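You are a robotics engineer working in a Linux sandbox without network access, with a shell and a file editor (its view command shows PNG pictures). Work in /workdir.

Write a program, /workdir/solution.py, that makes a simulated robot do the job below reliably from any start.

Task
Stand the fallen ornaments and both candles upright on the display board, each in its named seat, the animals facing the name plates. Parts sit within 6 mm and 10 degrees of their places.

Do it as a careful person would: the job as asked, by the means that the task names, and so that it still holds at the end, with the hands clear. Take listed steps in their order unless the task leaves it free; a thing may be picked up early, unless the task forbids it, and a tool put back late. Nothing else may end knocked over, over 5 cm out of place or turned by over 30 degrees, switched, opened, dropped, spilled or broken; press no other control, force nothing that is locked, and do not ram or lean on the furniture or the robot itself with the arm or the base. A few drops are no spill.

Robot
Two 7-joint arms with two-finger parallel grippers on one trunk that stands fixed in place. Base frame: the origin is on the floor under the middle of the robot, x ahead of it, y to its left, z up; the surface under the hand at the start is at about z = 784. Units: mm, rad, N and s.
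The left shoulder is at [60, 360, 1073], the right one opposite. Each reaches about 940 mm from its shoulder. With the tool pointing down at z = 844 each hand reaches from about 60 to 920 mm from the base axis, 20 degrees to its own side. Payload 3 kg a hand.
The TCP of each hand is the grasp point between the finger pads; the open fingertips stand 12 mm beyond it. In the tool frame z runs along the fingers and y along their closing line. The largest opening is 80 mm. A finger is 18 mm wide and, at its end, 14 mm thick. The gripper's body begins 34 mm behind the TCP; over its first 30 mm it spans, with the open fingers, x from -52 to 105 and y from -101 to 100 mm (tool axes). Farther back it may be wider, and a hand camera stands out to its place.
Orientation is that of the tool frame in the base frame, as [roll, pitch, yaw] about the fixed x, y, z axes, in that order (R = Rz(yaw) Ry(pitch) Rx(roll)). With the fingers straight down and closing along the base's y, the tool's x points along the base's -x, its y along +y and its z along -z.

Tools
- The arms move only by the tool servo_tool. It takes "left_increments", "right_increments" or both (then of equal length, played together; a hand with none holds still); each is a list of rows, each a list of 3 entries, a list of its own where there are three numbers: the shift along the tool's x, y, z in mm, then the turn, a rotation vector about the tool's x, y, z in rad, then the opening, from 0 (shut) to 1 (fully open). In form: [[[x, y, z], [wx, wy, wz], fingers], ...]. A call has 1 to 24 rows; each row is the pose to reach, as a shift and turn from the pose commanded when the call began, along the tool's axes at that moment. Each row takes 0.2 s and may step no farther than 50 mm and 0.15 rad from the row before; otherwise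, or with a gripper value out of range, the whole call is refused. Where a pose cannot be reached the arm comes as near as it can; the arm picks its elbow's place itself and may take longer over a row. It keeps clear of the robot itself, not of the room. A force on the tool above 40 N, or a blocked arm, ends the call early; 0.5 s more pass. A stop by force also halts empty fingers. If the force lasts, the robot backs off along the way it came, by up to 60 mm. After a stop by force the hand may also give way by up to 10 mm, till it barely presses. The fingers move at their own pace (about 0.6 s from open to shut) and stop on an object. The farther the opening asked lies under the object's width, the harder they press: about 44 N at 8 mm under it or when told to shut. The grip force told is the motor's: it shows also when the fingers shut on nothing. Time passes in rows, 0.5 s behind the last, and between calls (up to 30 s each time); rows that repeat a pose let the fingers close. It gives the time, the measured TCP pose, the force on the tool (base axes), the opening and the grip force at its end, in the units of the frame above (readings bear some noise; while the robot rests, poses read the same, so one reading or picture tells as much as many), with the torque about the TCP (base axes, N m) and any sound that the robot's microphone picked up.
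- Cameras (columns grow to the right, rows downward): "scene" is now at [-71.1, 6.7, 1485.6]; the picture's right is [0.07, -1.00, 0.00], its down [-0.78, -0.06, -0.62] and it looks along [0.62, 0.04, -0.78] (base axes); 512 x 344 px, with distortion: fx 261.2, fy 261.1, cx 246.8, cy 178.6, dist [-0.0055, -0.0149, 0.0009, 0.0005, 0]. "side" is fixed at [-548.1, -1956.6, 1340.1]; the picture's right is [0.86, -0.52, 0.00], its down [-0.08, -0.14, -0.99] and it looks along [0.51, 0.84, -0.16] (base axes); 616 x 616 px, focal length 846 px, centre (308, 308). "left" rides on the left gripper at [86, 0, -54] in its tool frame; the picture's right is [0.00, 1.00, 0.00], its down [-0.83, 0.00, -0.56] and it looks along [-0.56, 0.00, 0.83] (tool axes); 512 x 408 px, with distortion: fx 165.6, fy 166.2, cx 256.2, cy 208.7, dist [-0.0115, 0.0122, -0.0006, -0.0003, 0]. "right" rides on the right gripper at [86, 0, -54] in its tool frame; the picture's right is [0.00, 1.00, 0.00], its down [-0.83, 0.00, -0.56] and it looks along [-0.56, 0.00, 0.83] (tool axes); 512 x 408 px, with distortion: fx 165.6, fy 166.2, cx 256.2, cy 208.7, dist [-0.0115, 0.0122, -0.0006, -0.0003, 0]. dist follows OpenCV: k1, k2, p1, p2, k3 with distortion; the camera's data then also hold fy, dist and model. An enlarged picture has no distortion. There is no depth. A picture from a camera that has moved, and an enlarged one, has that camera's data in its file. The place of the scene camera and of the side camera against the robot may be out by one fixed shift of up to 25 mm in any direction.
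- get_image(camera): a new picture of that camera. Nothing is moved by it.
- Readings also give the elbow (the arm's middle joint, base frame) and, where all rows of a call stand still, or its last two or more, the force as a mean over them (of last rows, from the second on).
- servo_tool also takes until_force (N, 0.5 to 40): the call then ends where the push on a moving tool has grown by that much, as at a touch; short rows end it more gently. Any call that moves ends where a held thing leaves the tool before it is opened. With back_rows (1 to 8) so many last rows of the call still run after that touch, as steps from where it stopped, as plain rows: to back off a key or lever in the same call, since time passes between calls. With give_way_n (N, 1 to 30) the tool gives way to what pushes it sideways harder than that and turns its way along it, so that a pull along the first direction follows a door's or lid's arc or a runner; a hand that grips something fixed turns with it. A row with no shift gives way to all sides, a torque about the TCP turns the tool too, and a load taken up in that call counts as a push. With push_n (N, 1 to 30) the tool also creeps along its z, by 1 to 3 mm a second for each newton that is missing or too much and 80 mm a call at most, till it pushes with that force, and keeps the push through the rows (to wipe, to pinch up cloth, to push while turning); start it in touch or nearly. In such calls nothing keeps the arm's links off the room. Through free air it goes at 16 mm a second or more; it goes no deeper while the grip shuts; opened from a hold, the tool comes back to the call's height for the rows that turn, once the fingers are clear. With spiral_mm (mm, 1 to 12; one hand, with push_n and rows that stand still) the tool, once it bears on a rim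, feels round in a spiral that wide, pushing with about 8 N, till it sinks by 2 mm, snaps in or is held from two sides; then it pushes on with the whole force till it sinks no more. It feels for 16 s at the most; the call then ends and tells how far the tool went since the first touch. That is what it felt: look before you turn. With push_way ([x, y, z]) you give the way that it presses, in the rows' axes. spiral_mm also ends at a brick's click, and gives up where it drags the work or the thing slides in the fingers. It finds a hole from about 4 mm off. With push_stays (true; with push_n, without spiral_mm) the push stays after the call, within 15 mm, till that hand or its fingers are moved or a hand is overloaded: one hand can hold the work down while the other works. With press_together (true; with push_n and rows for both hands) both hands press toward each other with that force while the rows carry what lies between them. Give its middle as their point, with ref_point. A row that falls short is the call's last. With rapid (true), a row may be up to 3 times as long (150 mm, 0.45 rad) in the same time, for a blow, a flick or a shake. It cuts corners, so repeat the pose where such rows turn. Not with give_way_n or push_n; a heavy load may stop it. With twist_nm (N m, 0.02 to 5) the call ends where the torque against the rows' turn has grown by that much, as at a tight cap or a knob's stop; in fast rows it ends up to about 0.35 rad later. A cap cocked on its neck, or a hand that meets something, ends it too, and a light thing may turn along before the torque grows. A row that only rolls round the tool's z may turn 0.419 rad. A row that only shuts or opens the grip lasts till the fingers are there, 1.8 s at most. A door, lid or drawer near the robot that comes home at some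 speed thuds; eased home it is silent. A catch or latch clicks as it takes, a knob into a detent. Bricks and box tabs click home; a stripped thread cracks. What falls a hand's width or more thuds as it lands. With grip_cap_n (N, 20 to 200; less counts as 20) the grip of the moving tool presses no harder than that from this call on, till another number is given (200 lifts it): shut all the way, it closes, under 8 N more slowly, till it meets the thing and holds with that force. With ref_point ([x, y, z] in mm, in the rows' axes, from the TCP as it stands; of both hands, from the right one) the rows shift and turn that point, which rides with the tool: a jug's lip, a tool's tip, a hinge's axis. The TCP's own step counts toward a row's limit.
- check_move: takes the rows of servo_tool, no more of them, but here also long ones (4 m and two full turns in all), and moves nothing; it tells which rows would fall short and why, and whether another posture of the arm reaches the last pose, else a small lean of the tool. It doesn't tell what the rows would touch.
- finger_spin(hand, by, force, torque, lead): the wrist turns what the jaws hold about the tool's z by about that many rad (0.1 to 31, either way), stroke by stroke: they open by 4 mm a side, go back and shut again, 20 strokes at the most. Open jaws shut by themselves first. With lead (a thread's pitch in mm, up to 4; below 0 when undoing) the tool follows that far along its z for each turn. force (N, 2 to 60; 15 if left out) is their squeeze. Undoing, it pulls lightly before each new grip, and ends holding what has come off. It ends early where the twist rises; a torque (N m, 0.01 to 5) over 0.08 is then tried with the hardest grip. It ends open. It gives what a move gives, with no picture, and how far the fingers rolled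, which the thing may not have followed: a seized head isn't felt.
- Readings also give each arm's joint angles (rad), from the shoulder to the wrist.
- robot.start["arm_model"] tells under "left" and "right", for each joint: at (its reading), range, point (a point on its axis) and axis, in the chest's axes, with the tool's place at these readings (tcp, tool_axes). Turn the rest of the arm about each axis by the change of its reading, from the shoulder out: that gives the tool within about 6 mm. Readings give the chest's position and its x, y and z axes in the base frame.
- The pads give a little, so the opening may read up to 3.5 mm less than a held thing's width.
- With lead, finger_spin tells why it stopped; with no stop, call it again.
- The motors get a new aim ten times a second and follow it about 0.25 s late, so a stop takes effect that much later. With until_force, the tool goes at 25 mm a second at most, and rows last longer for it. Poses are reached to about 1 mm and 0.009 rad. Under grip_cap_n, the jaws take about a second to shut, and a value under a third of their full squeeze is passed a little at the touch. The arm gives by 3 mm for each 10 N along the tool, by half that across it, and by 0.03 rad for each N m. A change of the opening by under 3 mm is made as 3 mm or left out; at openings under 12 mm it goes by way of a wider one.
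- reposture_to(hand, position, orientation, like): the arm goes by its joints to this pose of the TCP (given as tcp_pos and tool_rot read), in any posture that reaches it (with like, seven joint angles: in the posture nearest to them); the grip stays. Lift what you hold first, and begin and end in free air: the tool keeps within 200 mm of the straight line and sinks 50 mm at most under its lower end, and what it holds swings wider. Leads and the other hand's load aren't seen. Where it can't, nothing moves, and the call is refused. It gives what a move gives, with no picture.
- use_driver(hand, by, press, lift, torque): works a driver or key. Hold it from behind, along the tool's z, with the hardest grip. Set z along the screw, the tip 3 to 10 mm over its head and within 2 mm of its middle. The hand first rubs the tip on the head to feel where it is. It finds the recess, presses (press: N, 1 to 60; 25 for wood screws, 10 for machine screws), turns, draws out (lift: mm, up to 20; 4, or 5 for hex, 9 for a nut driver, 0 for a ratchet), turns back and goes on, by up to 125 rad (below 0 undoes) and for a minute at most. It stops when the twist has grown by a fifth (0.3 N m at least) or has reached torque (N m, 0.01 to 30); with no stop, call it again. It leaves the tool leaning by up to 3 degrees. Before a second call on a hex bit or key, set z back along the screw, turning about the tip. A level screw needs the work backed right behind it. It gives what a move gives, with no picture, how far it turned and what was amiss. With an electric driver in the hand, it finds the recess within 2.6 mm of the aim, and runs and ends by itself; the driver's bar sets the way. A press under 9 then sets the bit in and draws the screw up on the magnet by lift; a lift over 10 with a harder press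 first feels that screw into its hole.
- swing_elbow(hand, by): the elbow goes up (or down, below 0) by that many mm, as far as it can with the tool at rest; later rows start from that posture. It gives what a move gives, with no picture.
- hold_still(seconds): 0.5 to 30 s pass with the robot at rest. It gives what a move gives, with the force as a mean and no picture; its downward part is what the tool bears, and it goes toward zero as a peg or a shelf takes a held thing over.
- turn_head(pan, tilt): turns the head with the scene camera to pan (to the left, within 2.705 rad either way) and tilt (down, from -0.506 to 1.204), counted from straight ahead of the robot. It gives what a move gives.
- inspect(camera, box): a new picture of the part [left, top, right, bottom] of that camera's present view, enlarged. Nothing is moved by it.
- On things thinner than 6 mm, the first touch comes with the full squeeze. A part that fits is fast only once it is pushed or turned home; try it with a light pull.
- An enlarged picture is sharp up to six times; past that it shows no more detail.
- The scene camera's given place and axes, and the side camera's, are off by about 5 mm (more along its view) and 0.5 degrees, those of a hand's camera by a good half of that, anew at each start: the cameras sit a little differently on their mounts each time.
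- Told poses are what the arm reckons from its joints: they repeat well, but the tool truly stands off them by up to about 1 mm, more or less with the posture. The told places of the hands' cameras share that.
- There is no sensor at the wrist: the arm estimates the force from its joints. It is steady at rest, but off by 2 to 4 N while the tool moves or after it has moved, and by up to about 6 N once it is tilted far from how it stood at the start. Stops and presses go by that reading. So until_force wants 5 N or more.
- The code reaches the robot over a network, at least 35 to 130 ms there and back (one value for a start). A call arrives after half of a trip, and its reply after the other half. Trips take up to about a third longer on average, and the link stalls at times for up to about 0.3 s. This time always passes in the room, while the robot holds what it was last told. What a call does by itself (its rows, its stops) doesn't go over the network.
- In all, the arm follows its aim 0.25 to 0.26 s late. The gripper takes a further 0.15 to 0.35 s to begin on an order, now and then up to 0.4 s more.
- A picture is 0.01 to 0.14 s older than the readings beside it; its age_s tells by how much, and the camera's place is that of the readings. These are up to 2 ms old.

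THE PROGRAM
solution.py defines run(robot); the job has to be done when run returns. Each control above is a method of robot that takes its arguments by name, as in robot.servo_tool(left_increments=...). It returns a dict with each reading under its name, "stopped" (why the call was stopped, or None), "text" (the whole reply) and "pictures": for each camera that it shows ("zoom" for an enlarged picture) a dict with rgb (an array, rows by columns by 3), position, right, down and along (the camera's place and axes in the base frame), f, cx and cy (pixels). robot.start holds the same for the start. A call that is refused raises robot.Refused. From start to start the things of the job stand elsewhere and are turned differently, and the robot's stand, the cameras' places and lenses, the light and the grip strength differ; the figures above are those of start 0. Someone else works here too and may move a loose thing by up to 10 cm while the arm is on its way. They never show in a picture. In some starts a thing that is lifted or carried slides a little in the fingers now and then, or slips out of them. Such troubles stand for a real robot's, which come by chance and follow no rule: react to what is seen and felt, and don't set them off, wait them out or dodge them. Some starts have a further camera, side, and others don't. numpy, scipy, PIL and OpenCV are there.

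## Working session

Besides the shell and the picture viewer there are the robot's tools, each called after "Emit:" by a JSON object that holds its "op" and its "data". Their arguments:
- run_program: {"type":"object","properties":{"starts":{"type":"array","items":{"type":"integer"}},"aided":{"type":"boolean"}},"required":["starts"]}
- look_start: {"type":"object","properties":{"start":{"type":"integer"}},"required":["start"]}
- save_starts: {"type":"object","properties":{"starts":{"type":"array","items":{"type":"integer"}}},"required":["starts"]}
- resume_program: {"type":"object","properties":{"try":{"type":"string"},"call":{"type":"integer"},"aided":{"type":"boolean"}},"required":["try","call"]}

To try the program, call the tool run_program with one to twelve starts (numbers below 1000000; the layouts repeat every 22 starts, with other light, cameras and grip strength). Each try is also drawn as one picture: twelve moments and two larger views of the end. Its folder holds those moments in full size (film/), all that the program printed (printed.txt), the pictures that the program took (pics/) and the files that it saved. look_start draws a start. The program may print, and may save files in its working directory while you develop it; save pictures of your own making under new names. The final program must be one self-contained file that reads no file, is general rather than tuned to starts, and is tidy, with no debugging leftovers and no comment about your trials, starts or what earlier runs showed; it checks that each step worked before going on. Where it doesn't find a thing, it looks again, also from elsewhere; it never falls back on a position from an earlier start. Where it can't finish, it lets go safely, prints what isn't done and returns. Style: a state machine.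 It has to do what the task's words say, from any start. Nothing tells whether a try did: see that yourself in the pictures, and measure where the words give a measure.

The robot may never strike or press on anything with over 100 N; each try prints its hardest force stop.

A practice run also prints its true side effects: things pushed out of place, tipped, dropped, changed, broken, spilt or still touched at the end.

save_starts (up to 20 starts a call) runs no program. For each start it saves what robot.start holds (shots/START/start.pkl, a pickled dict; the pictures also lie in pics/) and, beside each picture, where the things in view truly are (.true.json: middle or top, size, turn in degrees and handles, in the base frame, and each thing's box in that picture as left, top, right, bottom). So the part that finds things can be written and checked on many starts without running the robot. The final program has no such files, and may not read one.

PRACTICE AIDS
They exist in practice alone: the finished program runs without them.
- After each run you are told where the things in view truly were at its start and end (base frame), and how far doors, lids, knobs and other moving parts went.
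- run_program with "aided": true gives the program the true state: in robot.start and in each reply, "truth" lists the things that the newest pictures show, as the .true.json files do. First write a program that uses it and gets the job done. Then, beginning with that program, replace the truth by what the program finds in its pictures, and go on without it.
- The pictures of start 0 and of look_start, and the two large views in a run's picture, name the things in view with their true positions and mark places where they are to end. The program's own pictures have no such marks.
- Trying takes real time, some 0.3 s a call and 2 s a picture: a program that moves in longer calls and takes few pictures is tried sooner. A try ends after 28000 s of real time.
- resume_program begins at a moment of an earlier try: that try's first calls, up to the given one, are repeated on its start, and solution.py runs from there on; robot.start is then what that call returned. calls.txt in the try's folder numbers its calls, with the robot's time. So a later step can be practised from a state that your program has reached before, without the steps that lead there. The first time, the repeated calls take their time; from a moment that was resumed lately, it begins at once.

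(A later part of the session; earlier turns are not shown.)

View /workdir/viz/m.png

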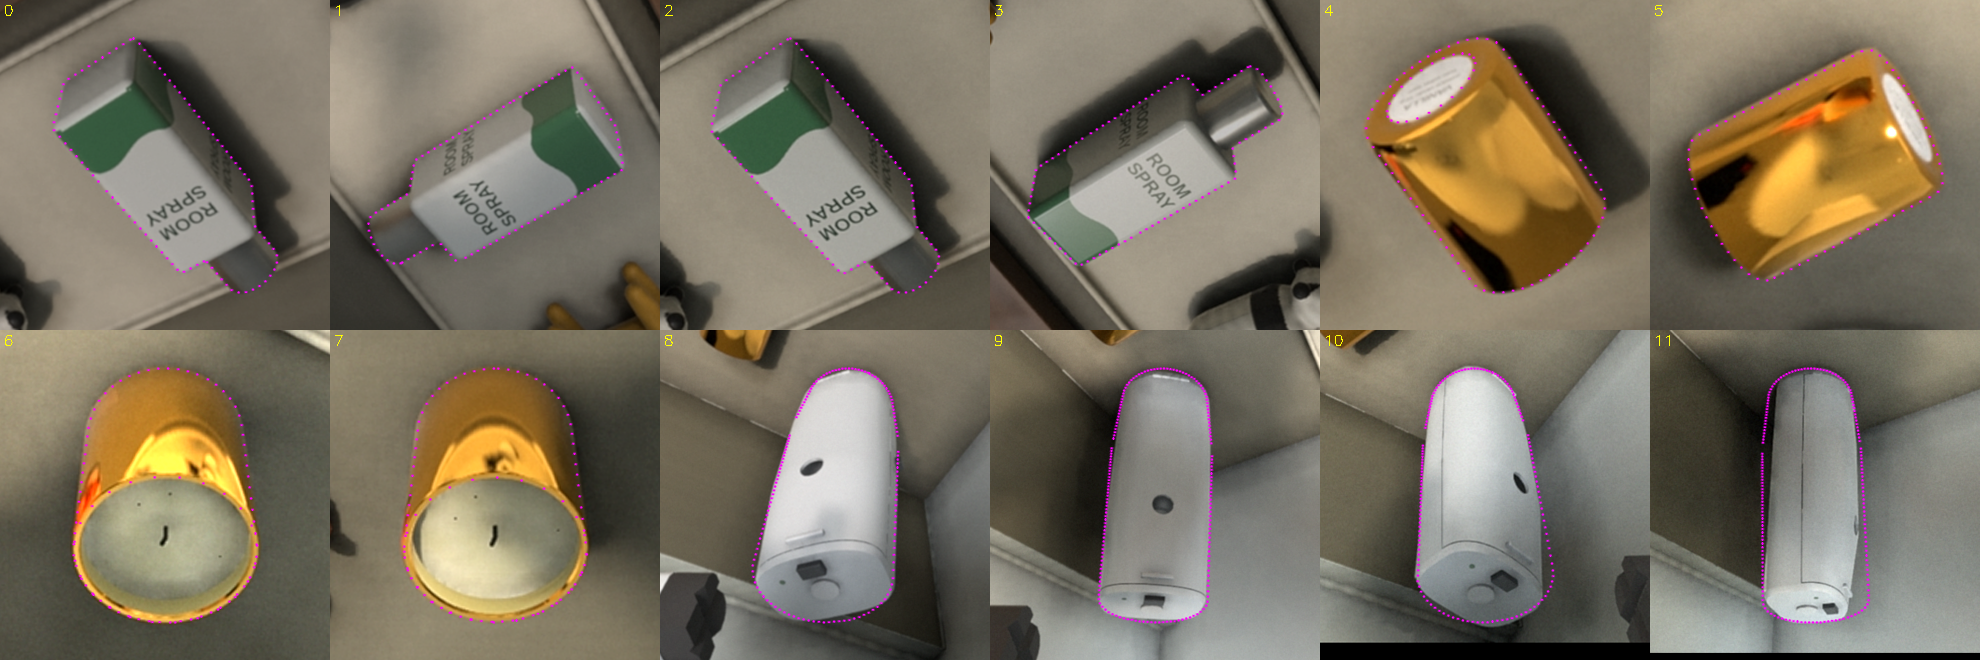

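```bash
cd /workdir; python3 - <<'E'
p='src/35_shapes.py'; s=open(p).read()
a=s.index('class Grasp:'); b=s.index('class Shape:')
s=s[:a]+'''class Grasp:
    """A tool pose in a thing's own frame, with the width that the fingers meet there and what using it costs."""

    def __init__(self, tool, width, cost=0.0):
        self.tool, self.width, self.cost = tool, width, cost
        self.opening = min(OPENING, 4 * math.ceil((width + 10) / 4))
        self.lean = math.acos(np.clip(-tool[2, 2], -1, 1)) / DEG

    @functools.cached_property
    def headroom(self):
        """How far the hand stays above the ground when the thing stands upright."""
        balls = move_balls(self.tool, np.vstack([Gripper.at(self.opening).points, WRIST_BALLS]))
        return (balls[:, 2] - balls[:, 3]).min()


'''+s[b:]
s=s.replace('''    a closing line and what using it costs. A disc (z, radius, up or down) is a pale round face.
''','''    a closing line, the angles about that line to come from, and a cost. A disc (z, radius, up or down)
    is a pale round face.
''')
s=s.replace("def __init__(self, parts, sign, rests, grips, middle, folds=1, foliage=(), discs=()):\n        self.sign, self.grips, self.middle, self.folds = sign, grips, np.array(middle, float), folds",
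"def __init__(self, parts, sign, rests, grips, folds=1, foliage=(), discs=()):\n        self.sign, self.grips, self.folds, self.leafy = sign, grips, folds, bool(foliage)")
s=s.replace('''    @functools.cached_property
    def grasps(self):''','''    def variants(self, frame):
        """All poses that cannot be told from this one."""
        count = 1 if self.leafy else self.folds
        return np.array([frame @ pose(turn(Z, 360 * k / count)) for k in range(count)])

    @functools.cached_property
    def grasps(self):''')
s=s.replace("for point, closing, cost in self.grips:","for point, closing, angles, cost in self.grips:").replace("itertools.product(range(0, 360, 10), (1, -1)","itertools.product(angles, (1, -1)")
s=s.replace('''    flanks = [((x, 0, height), Y, abs(x - waist) / 60) for x in np.linspace(hip, shoulder, 5)]
    return flanks + [((waist, 0, height), turn(X, roll) @ Z, abs(roll) / 100) for roll in range(-40, 41, 10)]
''','''    flanks = [((x, 0, height), Y, ALL_ROUND, abs(x - waist) / 60) for x in np.linspace(hip, shoulder, 5)]
    return flanks + [((waist, 0, height), turn(X, roll) @ Z, ALL_ROUND, abs(roll) / 100) for roll in range(-40, 41, 10)]


def pot_grips():
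    """From each of the four sides, almost level, under the leaves."""
    return [(turn(Z, yaw) @ (-19.5, 0, z), turn(Z, yaw) @ Y, (-90, -84, -78), (62 - z) / 100)
            for yaw in range(0, 360, 90) for z in (24, 30, 40, 62)]
''')
s=s.replace("SIDE_RESTS = (","ALL_ROUND = range(0, 360, 10)\nSIDE_RESTS = (",1)
for old in (", (11, 0, 37))",", (8, 0, 33))",", (6, 0, 33))",", (8, 0, 36))"):
    assert old in s; s=s.replace(old,")")
a=s.index('    "candle": Shape('); b=s.index('        foliage=[')
s=s[:a]+'''    "candle": Shape(
        [("gold", ROUND, [(21.5, 0, 2.5, 2.5), (24.7, 0, 61.2, 0.5)])],
        "gold", ((0, 0), (-88, 0), (180, 0)),
        [((0, 0, z), X, ALL_ROUND, abs(z - 33) / 40) for z in (31, 40, 47)] + [((0, 0, 31), Z, (0,), 1.0)],
        folds=24, discs=((0, 15.3, -1), (61.7, 24.6, 1))),
    "spray": Shape([
        ("green", SQUARE, [(15.9, 0, 1.5, 1.5), (16.1, 0, 28.0, 1.5)]),
        ("white", SQUARE, [(16.1, 0, 30.0, 1.5), (16.1, 0, 79.2, 1.5)]),
        ("grey", ROUND, [(10.9, 0, 82.0, 1.2), (10.1, 0, 105.8, 2.0)])],
        "green", ((0, 0), (90, 0)),
        [((0, 0, z), X, ALL_ROUND, abs(z - 46) / 60) for z in (46, 58, 69)] + [((0, 0, 96), X, (0,), 0.6)], folds=4),
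    "flowers": Shape(
        [("white", SQUARE, [(24.0, 0, 3.0, 3.0), (33.2, 0, 78.0, 3.0)])],
        "leaf", ((0, 0), (0, 84)), pot_grips(), folds=4,
'''+s[b:]
s=s.replace("(-70, -10, 94, 22), (-2, -36, 98, 18), (10, 0, 114, 33), (-86, -4, 126, 39), (-42, 16, 130, 55)","(-50, -10, 94, 18), (-2, -36, 98, 18), (10, 0, 114, 33), (-86, -4, 131, 36), (-42, 16, 132, 52)")
a=s.index('FRESHENER = Shape(')
s=s[:a]+'''FRESHENER = Shape([("white", ROUND, [(37, 0, 3, 3), (39, 0, 68, 3), (33, 0, 208, 3)])], "white", ((0, 0),), [])
FRESHENER.balls = Shape.strung(np.array([0, 0, 20, 50]), np.array([0, 0, 185, 48]))
'''
s=s.replace("balls.append(self.packed(*spheres, kind))","balls.append(self.packed(spheres[0], spheres[-1], kind))")
open(p,'w').write(s)

p='src/54_finder.py'; s=open(p).read()
s=s.replace('''    if shape.sign == "leaf":
        leaves''','''    if shape.leafy:
        leaves''').replace('(150 if shape.sign == "leaf" else','(150 if shape.leafy else').replace('leafy = shape.sign == "leaf"','leafy = shape.leafy')
s=s.replace('def spots(view, shape, count):','def spots(view, shape):').replace('[np.argsort(-chance[tuple(peaks.T)])][:count]','[np.argsort(-chance[tuple(peaks.T)])]')
s=s.replace('"""Sight lines to the places where the picture has most of the shape\'s sign colour."""','"""Sight lines to the places where the picture has the shape\'s sign colour, the strongest first."""')
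s=s.replace('''    offsets, clearness = view.edges(points, normals, 2.5)
    on_edges = np.mean(np.minimum(1, 1.5 * clearness) * np.exp(-0.5 * (offsets / 0.8) ** 2))''','''    slack = max(0.8, np.linalg.norm(points[0] - view.eye) / view.focal)
    offsets, clearness = view.edges(points, normals, 3 * slack)
    on_edges = np.mean(np.minimum(1, 1.5 * clearness) * np.exp(-0.5 * (offsets / slack) ** 2))''')
s=s.replace('''HELD_PLAY = np''','''NEAR_SEARCH, WIDE_SEARCH = (6, 4, 3, 2, 1.5, 1.2), (12, 9, 6, 4, 3, 2, 1.5, 1.2)
HELD_PLAY = np''').replace("reaches=(6, 4, 3, 2, 1.5, 1.2))","reaches=NEAR_SEARCH)")
open(p,'w').write(s)
E
cat dev/f1.py > /tmp/a.py; cat >> /tmp/a.py <<'E'
s=SHAPES['flowers']
def G(phi,x,z):
    g=tool_pose(np.array([x,0.,z]),turn(Y,-phi)@X,Y)
    return g@pose(turn(Z,180)) if g[2,0]>0 else g
for phi,z in((-10,20.7),(-20,5),(0,45.5),(10,53.6),(-6,24)):
    g=G(phi,-24,z); print(phi,z,(Gripper.at(80).boxes.distance(apply(inverse(g),s.foliage[:,:3]))-s.foliage[:,3]).min().round(1),ball_gaps(move_balls(g,WRIST_BALLS)[None],s.foliage).round(1))
for n,s in SHAPES.items():
    t=time.time(); print(n,len(s.grasps),len(s.balls),round(time.time()-t,2))
s=SHAPES['flowers']
for g in s.grasps:
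    if g.tool[0,3]<-15 or g.tool[2,0]>0: print(g.tool[:3,3].round(),round(g.lean),'cam up' if g.tool[2,0]>0 else 'cam down',round(g.width,1),round(g.cost,2),round(g.headroom))
D=recs()
for run,d in D.items():
    T=truth_of(d); v=d['of']('all',False)[0]; out=[]
    for (n,up),t in T.items():
        if n=='freshener': continue
        s=SHAPES[n]; rays=spots(v,s); h=d['board'][2,3]+(80 if s.leafy else 5); p=v.eye+rays*((h-v.eye[2])/rays[:,2:]); own=apply(inverse(d['board']),p)[:,:2]
        p=p[((own>TABLE_LOW-20)&(own<TABLE_HIGH+20)).all(1)]; e=np.linalg.norm((p-t['centre'])[:,:2],axis=1); out.append(f'{n} {e.argmin()}/{len(p)} {e.min():.0f}' if len(p) else n+' none')
    print(run,out)
E
tools/run.sh /tmp/a.py
```

```text
-10 20.7 -3.1 [30.2]
-20 5 3.7 [20.9]
0 45.5 -11.4 [30.5]
10 53.6 -6.1 [41.4]
-6 24 -2.0 [35.8]
lion 684 53 0.41
panda 650 41 0.41
rhino 586 44 0.37
tiger 619 95 0.47
candle 316 80 0.1
spray 208 88 0.1
flowers 89 142 0.06
[-22.   0.  24.] 90 cam down 60.1 0.48 -86
[-26.   0.  24.] 90 cam down 60.1 0.55 -86
[-26.   0.  30.] 90 cam down 62.9 1.08 -80
[22.  0. 24.] 90 cam up 60.1 0.38 -29
[26.  0. 24.] 90 cam up 60.1 0.55 -29
[22.  0. 24.] 84 cam up 60.1 0.38 -24
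[26.  0. 25.] 84 cam up 60.1 0.55 -24
[22. -0. 25.] 78 cam up 60.1 0.38 -19
[26.  0. 25.] 78 cam up 60.1 0.55 -18
[22.  0. 30.] 90 cam up 62.9 0.32 -23
[26.  0. 30.] 90 cam up 62.9 0.49 -23
[22.  0. 30.] 84 cam up 63.1 0.32 -18
[26.  0. 31.] 84 cam up 63.1 0.49 -18
[22.  0. 31.] 78 cam up 63.2 0.32 -13
[26.  0. 31.] 78 cam up 63.2 0.49 -12
[22.  0. 40.] 90 cam up 65.2 0.22 -13
[26.  0. 40.] 90 cam up 65.2 0.4 -13
[22.  0. 40.] 84 cam up 65.7 0.22 -8
[26.  0. 41.] 84 cam up 65.7 0.4 -8
[22.  0. 41.] 78 cam up 66.1 0.22 -3
[26.  0. 41.] 78 cam up 66.1 0.4 -2
[22. -0. 62.] 90 cam up 71.0 0.0 9
[26.  0. 62.] 90 cam up 71.0 0.17 9
[22.  0. 62.] 84 cam up 71.3 0.01 14
[26.  0. 63.] 84 cam up 71.9 0.19 14
[22.  0. 63.] 78 cam up 71.0 0.06 19
[26. -0. 63.] 78 cam up 72.3 0.23 20
013_start1 ['spray 0/2 17', 'panda 1/4 15', 'rhino 0/3 5', 'candle 2/4 22', 'candle 1/4 10', 'lion 1/3 3', 'tiger 0/4 3', 'flowers 0/1 4']
014_start2 ['spray 0/2 13', 'panda 2/4 14', 'rhino 0/2 11', 'candle 2/4 35', 'candle 1/4 11', 'lion 1/3 6', 'tiger 0/4 13', 'flowers 0/1 8']
014_start12 ['spray 0/2 18', 'panda 1/3 16', 'rhino 1/2 8', 'candle 1/4 8', 'candle 2/4 5', 'lion 1/3 5', 'tiger 0/4 9', 'flowers 0/1 12']
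014_start18 ['spray 0/2 18', 'panda 1/3 8', 'rhino 0/4 15', 'candle 2/4 21', 'candle 1/4 4', 'lion 1/4 3', 'tiger 0/4 8', 'flowers 0/1 9']
014_start19 ['spray 0/2 20', 'panda 1/4 15', 'rhino 0/2 13', 'candle 2/4 28', 'candle 1/4 5', 'lion 1/3 9', 'tiger 0/4 17', 'flowers 0/1 4']
014_start27 ['spray 0/1 22', 'panda 1/4 12', 'rhino 0/3 13', 'candle 2/4 28', 'candle 1/4 4', 'lion 1/3 6', 'tiger 0/4 16', 'flowers 0/1 9']
```

```bash
cd /workdir && ls -la . src dev tools && cat tools/build.sh tools/run.sh && cat src/10_geometry.py src/30_arm.py
```

```text
.:
total 116
drwxr-xr-x 11 agent agent  4096 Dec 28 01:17 .
drwxr-xr-x 22 root  root   4096 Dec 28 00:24 ..
drwxr-xr-x  2 agent agent  4096 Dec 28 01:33 __pycache__
drwxr-xr-x  2 agent agent  4096 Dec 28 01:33 dev
drwxr-xr-x  2 agent agent  4096 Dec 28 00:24 pics
drwxr-xr-x 19 agent agent  4096 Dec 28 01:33 runs
drwxr-xr-x 42 agent agent  4096 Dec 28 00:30 shots
-rw-r--r--  1 agent agent 70192 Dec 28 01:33 solution.py
drwxr-xr-x  2 agent agent  4096 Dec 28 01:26 src
drwxr-xr-x  3 agent agent  4096 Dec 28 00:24 start0
drwxr-xr-x  2 agent agent  4096 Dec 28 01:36 tools
drwxr-xr-x  2 agent agent  4096 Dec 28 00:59 viz

dev:
total 68
drwxr-xr-x  2 agent agent 4096 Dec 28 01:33 .
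drwxr-xr-x 11 agent agent 4096 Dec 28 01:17 ..
-rw-r--r--  1 agent agent 3120 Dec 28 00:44 base.py
-rw-r--r--  1 agent agent 1459 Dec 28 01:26 collect.py
-rw-r--r--  1 agent agent  621 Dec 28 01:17 common.py
-rw-r--r--  1 agent agent  831 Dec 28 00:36 e1.py
-rw-r--r--  1 agent agent 1010 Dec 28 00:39 e2.py
-rw-r--r--  1 agent agent 1315 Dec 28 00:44 e3.py
-rw-r--r--  1 agent agent 1765 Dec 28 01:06 e4.py
-rw-r--r--  1 agent agent 2024 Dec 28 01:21 e5.py
-rw-r--r--  1 agent agent  964 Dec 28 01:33 e6.py
-rw-r--r--  1 agent agent 3096 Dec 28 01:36 f1.py
-rw-r--r--  1 agent agent 1635 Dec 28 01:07 fake.py
-rw-r--r--  1 agent agent 2744 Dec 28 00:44 kin.py
-rw-r--r--  1 agent agent 1184 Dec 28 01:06 minicell.py
-rw-r--r--  1 agent agent 2122 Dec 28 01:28 offline.py
-rw-r--r--  1 agent agent 1150 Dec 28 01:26 record.py

src:
total 96
drwxr-xr-x  2 agent agent  4096 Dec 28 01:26 .
drwxr-xr-x 11 agent agent  4096 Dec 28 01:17 ..
-rw-r--r--  1 agent agent  5277 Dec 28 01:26 10_geometry.py
-rw-r--r--  1 agent agent  8219 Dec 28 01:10 30_arm.py
-rw-r--r--  1 agent agent 14296 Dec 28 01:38 35_shapes.py
-rw-r--r--  1 agent agent  1972 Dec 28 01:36 36_room.py
-rw-r--r--  1 agent agent  9074 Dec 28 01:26 40_hand.py
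-rw-r--r--  1 agent agent  7887 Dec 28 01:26 50_camera.py
-rw-r--r--  1 agent agent  5172 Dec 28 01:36 52_board.py
-rw-r--r--  1 agent agent  7639 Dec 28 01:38 54_finder.py
-rw-r--r--  1 agent agent  2420 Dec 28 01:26 60_cell.py
-rw-r--r--  1 agent agent  3357 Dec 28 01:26 62_reach.py
-rw-r--r--  1 agent agent  3715 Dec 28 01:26 64_survey.py

tools:
total 2316
drwxr-xr-x  2 agent agent    4096 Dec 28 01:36 .
drwxr-xr-x 11 agent agent    4096 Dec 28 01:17 ..
-rw-r--r--  1 agent agent    3423 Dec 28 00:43 ba.py
-rwxr-xr-x  1 agent agent     226 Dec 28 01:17 build.sh
-rw-r--r--  1 agent agent    1712 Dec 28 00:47 cam.py
-rw-r--r--  1 agent agent    3155 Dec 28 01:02 carve.py
-rw-r--r--  1 agent agent    6357 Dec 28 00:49 fitlib.py
-rw-r--r--  1 agent agent 2273888 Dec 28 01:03 flowers.npy
-rw-r--r--  1 agent agent     902 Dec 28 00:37 grid.py
-rw-r--r--  1 agent agent     325 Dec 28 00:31 mont.py
-rw-r--r--  1 agent agent    2025 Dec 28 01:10 poses0.pkl
-rw-r--r--  1 agent agent   10054 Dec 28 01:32 poses1.pkl
-rw-r--r--  1 agent agent    4337 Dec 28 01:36 recal.pkl
-rw-r--r--  1 agent agent    1493 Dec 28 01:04 rests.py
-rwxr-xr-x  1 agent agent     279 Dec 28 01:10 run.sh
-rw-r--r--  1 agent agent    1998 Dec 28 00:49 shapes0.py
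-rw-r--r--  1 agent agent    5187 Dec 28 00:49 shapes1.pkl
-rw-r--r--  1 agent agent     645 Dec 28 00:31 summ.py
-rw-r--r--  1 agent agent    1095 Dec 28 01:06 t1.py
#!/bin/bash
# usage: tools/build.sh [dev files] : solution.py from the modules and optional dev files
cat /workdir/src/*.py "$@" > /workdir/solution.py; python3 -m py_compile /workdir/solution.py && wc -l /workdir/solution.py
#!/bin/bash
# usage: tools/run.sh script.py args : runs the script after all modules and the offline helpers
f=$1; shift; cat /workdir/src/*.py /workdir/dev/offline.py /workdir/dev/fake.py $f > /tmp/all_$$.py; OMP_NUM_THREADS=1 OPENBLAS_NUM_THREADS=1 python3 /tmp/all_$$.py "$@"
import functools
import itertools
import math

import cv2
import numpy as np
from scipy import ndimage
from scipy.sparse.csgraph import dijkstra
from scipy.spatial.distance import cdist
from scipy.spatial.transform import Rotation


class Trouble(Exception):
    """A step did not work; the state machine recovers and looks again."""


# ------------------------------------------------------------------ geometry

DEG = math.pi / 180
X, Y, Z = np.eye(3)
HANDS = ("left", "right")


def unit(v):
    v = np.asarray(v, float)
    return v / np.linalg.norm(v, axis=-1, keepdims=True)


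def turn(axis, degrees):
    return Rotation.from_rotvec(np.asarray(axis, float) * degrees * DEG).as_matrix()


def rotvec(matrix):
    return Rotation.from_matrix(matrix).as_rotvec()


def pose(rotation=None, position=(0, 0, 0)):
    result = np.eye(4)
    if rotation is not None:
        result[:3, :3] = rotation
    result[:3, 3] = position
    return result


def inverse(frame):
    return np.linalg.inv(frame)


def apply(frames, points):
    """Points (n, 3) or one point through one frame or a stack of frames."""
    points = np.asarray(points, float)
    moved = np.atleast_2d(points) @ np.swapaxes(frames[..., :3, :3], -1, -2) + frames[..., None, :3, 3]
    return moved[..., 0, :] if points.ndim == 1 else moved


def shifted(frame, shift):
    """The frame moved along the base axes."""
    return pose(None, shift) @ frame


def backed(tool, distance):
    """The tool drawn back along its fingers."""
    return tool @ pose(None, (0, 0, -distance))


def twist(change):
    """A small motion from a shift and a rotation vector."""
    return pose(Rotation.from_rotvec(change[3:]).as_matrix(), change[:3])


def difference(a, b, at=(0, 0, 0)):
    """Distance in mm (of the point 'at') and angle in degrees between two frames."""
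    angle = np.linalg.norm(rotvec(a[:3, :3].T @ b[:3, :3])) / DEG
    return float(np.linalg.norm(apply(a, at) - apply(b, at))), float(angle)


def tool_pose(position, approach, closing):
    z = unit(approach)
    y = unit(closing - z * np.dot(closing, z))
    return pose(np.column_stack([np.cross(y, z), y, z]), position)


def looking(eye, target):
    """A frame at the eye whose z points at the target."""
    sight = unit(target - eye)
    return tool_pose(eye, sight, np.eye(3)[np.abs(sight).argmin()])


def hanging(position, yaw=0, lean=0):
    """The tool pointing down, turned about the vertical and leant toward its camera."""
    return pose(turn(Z, yaw) @ turn(Y, 180 - lean), position)


class Boxes:
    """Oriented boxes, each given as (frame, lower corner, upper corner)."""

    def __init__(self, boxes):
        self.boxes = [(frame, np.array(low, float), np.array(high, float)) for frame, low, high in boxes]
        self.axes = np.hstack([frame[:3, :3] for frame, _, _ in self.boxes])
        self.offset = np.hstack([apply(frame, (low + high) / 2) @ frame[:3, :3] for frame, low, high in self.boxes])
        self.half = np.array([(high - low) / 2 for _, low, high in self.boxes])

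    def distance(self, points):
        """Signed distance of each point to the nearest box."""
        out = np.abs(points @ self.axes - self.offset).reshape(points.shape[:-1] + self.half.shape) - self.half
        deepest = np.maximum(np.maximum(out[..., 0], out[..., 1]), out[..., 2])
        out = np.maximum(out, 0)
        return (np.sqrt(np.einsum("...i,...i->...", out, out)) + np.minimum(deepest, 0)).min(-1)

    def cut(self, eye, points, grow):
        """Whether a box, grown a little, lies between the eye and each point."""
        start = (eye @ self.axes - self.offset).reshape(self.half.shape)
        way = ((points - eye) @ self.axes).reshape((-1,) + self.half.shape)
        way[way == 0] = 1e-9
        middle, spread = -start / way, (self.half + grow) / np.abs(way)
        enter, leave = (middle - spread).max(2), (middle + spread).min(2)
        return ((enter < leave) & (enter > 0) & (enter < 1.02)).any(1)

    def edge_points(self, spacing):
        points = []
        for frame, low, high in self.boxes:
            counts = np.ceil((high - low) / spacing).astype(int) + 1
            grid = np.array(list(itertools.product(*map(np.linspace, low, high, counts))))
            points.append(apply(frame, grid[((grid == low) | (grid == high)).sum(1) >= 2]))
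        return np.vstack(points)

    def moved(self, frame):
        return [(frame @ own, low, high) for own, low, high in self.boxes]


def move_balls(frames, balls):
    centres = apply(frames, balls[:, :3])
    return np.concatenate([centres, np.broadcast_to(balls[:, 3:], centres.shape[:-1] + (1,))], -1)


def screened(eye, points, balls):
    """Whether a ball lies between the eye and each point."""
    centres, ranges = balls[:, :3] - eye, np.linalg.norm(points - eye, axis=1, keepdims=True)
    along = ((points - eye) / ranges) @ centres.T
    return (((centres ** 2).sum(1) - along ** 2 < (balls[:, 3] + 1) ** 2) & (along > 0) & (along < ranges)).any(1)


def ball_gaps(moving, fixed):
    """Least gap between each set of moving balls (n, k, 4) and the fixed balls (m, 4)."""
    flat = moving.reshape(-1, 4)
    gaps = (cdist(flat[:, :3], fixed[:, :3]) - fixed[:, 3]).min(1) - flat[:, 3]
    return gaps.reshape(moving.shape[:2]).min(1)


# ------------------------------------------------------- the robot's own body

OPENING = 80.0
PAD_MIDDLE = 3.0
WRIST_BALLS = np.array([(0, 0, -135, 46), (0, 0, -175, 46), (0, 0, -210, 47), (42, 55, -140, 30),
                        (42, -55, -140, 30), (0, 80, -120, 16), (0, -80, -120, 16)], float)


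class Gripper:
    """The hand's outline in its tool frame, for one opening."""

    known = {}

    def __init__(self, opening):
        half, same = opening / 2, np.eye(4)
        fingers = [(side, low, high) for side in (same, pose(turn(Z, 180))) for low, high in (
            ((-9, half, -7), (9, half + 14, 12)),
            ((-10, half + 3, -15), (10, half + 20, -7)),
            ((-10.5, half + 3, -34), (10.5, half + 26.5, -15)))]
        palm = [(same, (-20, -101, -46), (20, 101, -34))]
        body = [(same, (-25, -102, -114), (25, 102, -46)),
                (same, (-53, -16, -84), (-25, 16, -41)),
                (pose(turn(Y, -34), (90.5, 0, -64.5)), (-12.5, -16, -16), (12.5, 16, 16)),
                (pose(turn(Y, -21), (52, 0, -82)), (-30, -7, -7), (30, 7, 7))]
        self.in_view = Boxes(fingers + palm)
        self.boxes = Boxes(fingers + palm + body)
        self.points = np.pad(self.boxes.edge_points(26), ((0, 0), (0, 1)))
        self.fine_points = np.pad(self.boxes.edge_points(6), ((0, 0), (0, 1)))

    @classmethod
    def at(cls, opening):
        opening = round(float(np.clip(opening, 0, OPENING)))
        if opening not in cls.known:
            cls.known[opening] = cls(opening)
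        return cls.known[opening]


class Obstacles:
    """Boxes and balls that a hand, its arm and its load have to keep clear of."""

    def __init__(self, boxes, balls):
        self.boxes = Boxes(boxes)
        self.balls = np.vstack(list(balls) + [[(0, 0, -1e4, 0)]])

    def near(self, balls, reach=60):
        centres, radii = balls[..., :3].reshape(-1, 3), balls[..., 3:].reshape(-1, 1)
        low, high = (centres - radii).min(0) - reach, (centres + radii).max(0) + reach
        inside = ((self.balls[:, :3] + self.balls[:, 3:] > low) & (self.balls[:, :3] - self.balls[:, 3:] < high)).all(1)
        inside[-1] = True
        return self.balls[inside]

    def ball_gap(self, balls):
        """Clearance of each set of balls (n, k, 4)."""
        to_boxes = (self.boxes.distance(balls[..., :3]) - balls[..., 3]).min(1)
        return np.minimum(to_boxes, ball_gaps(balls, self.near(balls)))

    def hand_gap(self, tools, opening):
        """Clearance of the gripper and its wrist at each tool pose (n, 4, 4)."""
        gripper = Gripper.at(opening)
        points = move_balls(tools, gripper.points)
        near = self.near(points)
        to_balls = (gripper.boxes.distance(apply(inverse(tools), near[:, :3])) - near[:, 3]).min(1)
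        to_boxes = self.boxes.distance(points[..., :3]).min(1)
        return np.minimum(np.minimum(to_balls, to_boxes), self.ball_gap(move_balls(tools, WRIST_BALLS)))


class Arm:
    """Kinematics and rough outline of one arm, from the robot's arm model."""

    REST = np.array([0, -0.3, 0, 2.2, 0, 1.2, -0.4])
    STIFFNESS = np.array([0.05, 0.1, 0.6, 0, 0.1, 0, 0.02])

    def __init__(self, model, chest):
        self.at = np.array(model["at"])
        self.low, self.high = np.array(model["range"]).T
        self.points = apply(chest, model["point"])
        self.axes = unit(model["axis"]) @ chest[:3, :3].T
        self.tool = chest @ pose(Rotation.from_matrix(np.array(model["tool_axes"]).T).as_matrix(), model["tcp"])
        self.cross = np.array([np.cross(np.eye(3), axis) for axis in self.axes])
        self.shoulder = self.points[1]
        self.column = np.array([(*(self.shoulder - Z * drop), radius)
                                for drop, radius in ((0, 125), (110, 70), (190, 75), (270, 100))])
        upper, elbow, wrist = self.points[2], self.points[3], self.points[4]
        back = self.axes[4] * np.sign(self.axes[4] @ (elbow - wrist))
        inward = -self.axes[5] * np.sign(self.shoulder[1])
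        balls = [(2, self.shoulder + (upper - self.shoulder) * t, 66) for t in (0.45, 0.75)]
        balls += [(3, elbow + self.axes[3] * side, 62) for side in (-50, 50)]
        balls += [(4, wrist + back * along + inward * side, radius) for along, side, radius in (
            (330, 0, 62), (270, 0, 60), (215, 15, 60), (165, 60, 50), (115, 82, 44), (65, 88, 46),
            (0, 78, 55), (0, 30, 56), (0, 0, 54))]
        self.link = np.array([link for link, _, _ in balls])
        self.balls = np.array([(*centre, radius) for _, centre, radius in balls])

    def links(self, joints):
        """Motion of each link from the model's posture: (n, 7, 4, 4) for joints (n, 7)."""
        angle = (joints - self.at)[..., None, None]
        steps = np.zeros(joints.shape + (4, 4))
        steps[..., :3, :3] = np.eye(3) + np.sin(angle) * self.cross + (1 - np.cos(angle)) * (self.cross @ self.cross)
        steps[..., :3, 3] = self.points - np.einsum("nkij,kj->nki", steps[..., :3, :3], self.points)
        steps[..., 3, 3] = 1
        for k in range(1, 7):
            steps[:, k] = steps[:, k - 1] @ steps[:, k]
        return steps

    def outline(self, joints):
        """Tool poses and the balls of the links."""
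        links = self.links(joints)
        own = links[:, self.link]
        balls = np.tile(self.balls, (len(joints), 1, 1))
        balls[..., :3] = np.einsum("nkij,kj->nki", own[..., :3, :3], self.balls[:, :3]) + own[..., :3, 3]
        return links[:, 6] @ self.tool, balls

    def refine(self, tools, joints, rounds, relax):
        """Damped least squares from the given joints; returns the joints and which of them arrived."""
        joints = joints.copy()
        for k in range(rounds):
            links = self.links(joints)
            now = links[:, 6] @ self.tool
            error = np.hstack([(tools[:, :3, 3] - now[:, :3, 3]) / 300,
                               rotvec(tools[:, :3, :3] @ np.swapaxes(now[:, :3, :3], 1, 2))])
            axes = np.einsum("nkij,kj->nki", links[..., :3, :3], self.axes)
            points = np.einsum("nkij,kj->nki", links[..., :3, :3], self.points) + links[..., :3, 3]
            jacobian = np.concatenate([np.cross(axes, now[:, None, :3, 3] - points) / 300, axes], 2)
            pull = np.zeros_like(joints)
            if relax and k < rounds - 6:
                pull = 0.6 * self.STIFFNESS * (self.REST - joints)
                pull += np.maximum(0, self.low + 0.4 - joints) - np.maximum(0, joints - self.high + 0.4)
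            rest = error - np.einsum("nki,nk->ni", jacobian, pull)
            solved = np.linalg.solve(np.swapaxes(jacobian, 1, 2) @ jacobian + 1e-3 * np.eye(6), rest[..., None])
            step = pull + (jacobian @ solved)[..., 0]
            step *= np.minimum(1, 0.5 / np.maximum(np.abs(step).max(1, keepdims=True), 1e-9))
            joints = np.clip(joints + step, self.low + 0.08, self.high - 0.08)
        return joints, np.linalg.norm(error, axis=1) < 0.003

    def postures(self, tools):
        """Several postures for each tool pose (n, k, 7) and their costs (n, k), infinite where there is none."""
        seeds = np.array([(0, 0.1, 0, 2.0, q5, 1.2, q7) for q5 in (-1.2, 1.2) for q7 in (-2.6, -0.8, 1.0)])
        seeds = np.tile(seeds, (len(tools), 1, 1))
        wrist = apply(tools, (0, 0, -200)) - self.shoulder
        seeds[..., 0] = np.arctan2(wrist[:, 1], wrist[:, 0])[:, None] * self.axes[0, 2]
        joints, found = self.refine(np.repeat(tools, seeds.shape[1], 0), seeds.reshape(-1, 7), 32, True)
        return joints.reshape(seeds.shape), np.where(found, self.awkwardness(joints), np.inf).reshape(seeds.shape[:2])

    def awkwardness(self, joints):
        slack = np.minimum(joints - self.low, self.high - joints)
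        stretched = np.maximum(0, 0.9 - joints[..., 3])
        return ((self.STIFFNESS * (joints - self.REST) ** 2).sum(-1)
                + 20 * (np.maximum(0, 0.4 - slack) ** 2).sum(-1) + 20 * stretched ** 2)

    def follow(self, joints, tools):
        """Joints along a run of tool poses, or None where the arm cannot follow."""
        path, found = self.refine(tools, np.tile(joints, (len(tools), 1)), 14, False)
        return path if found.all() else None
```

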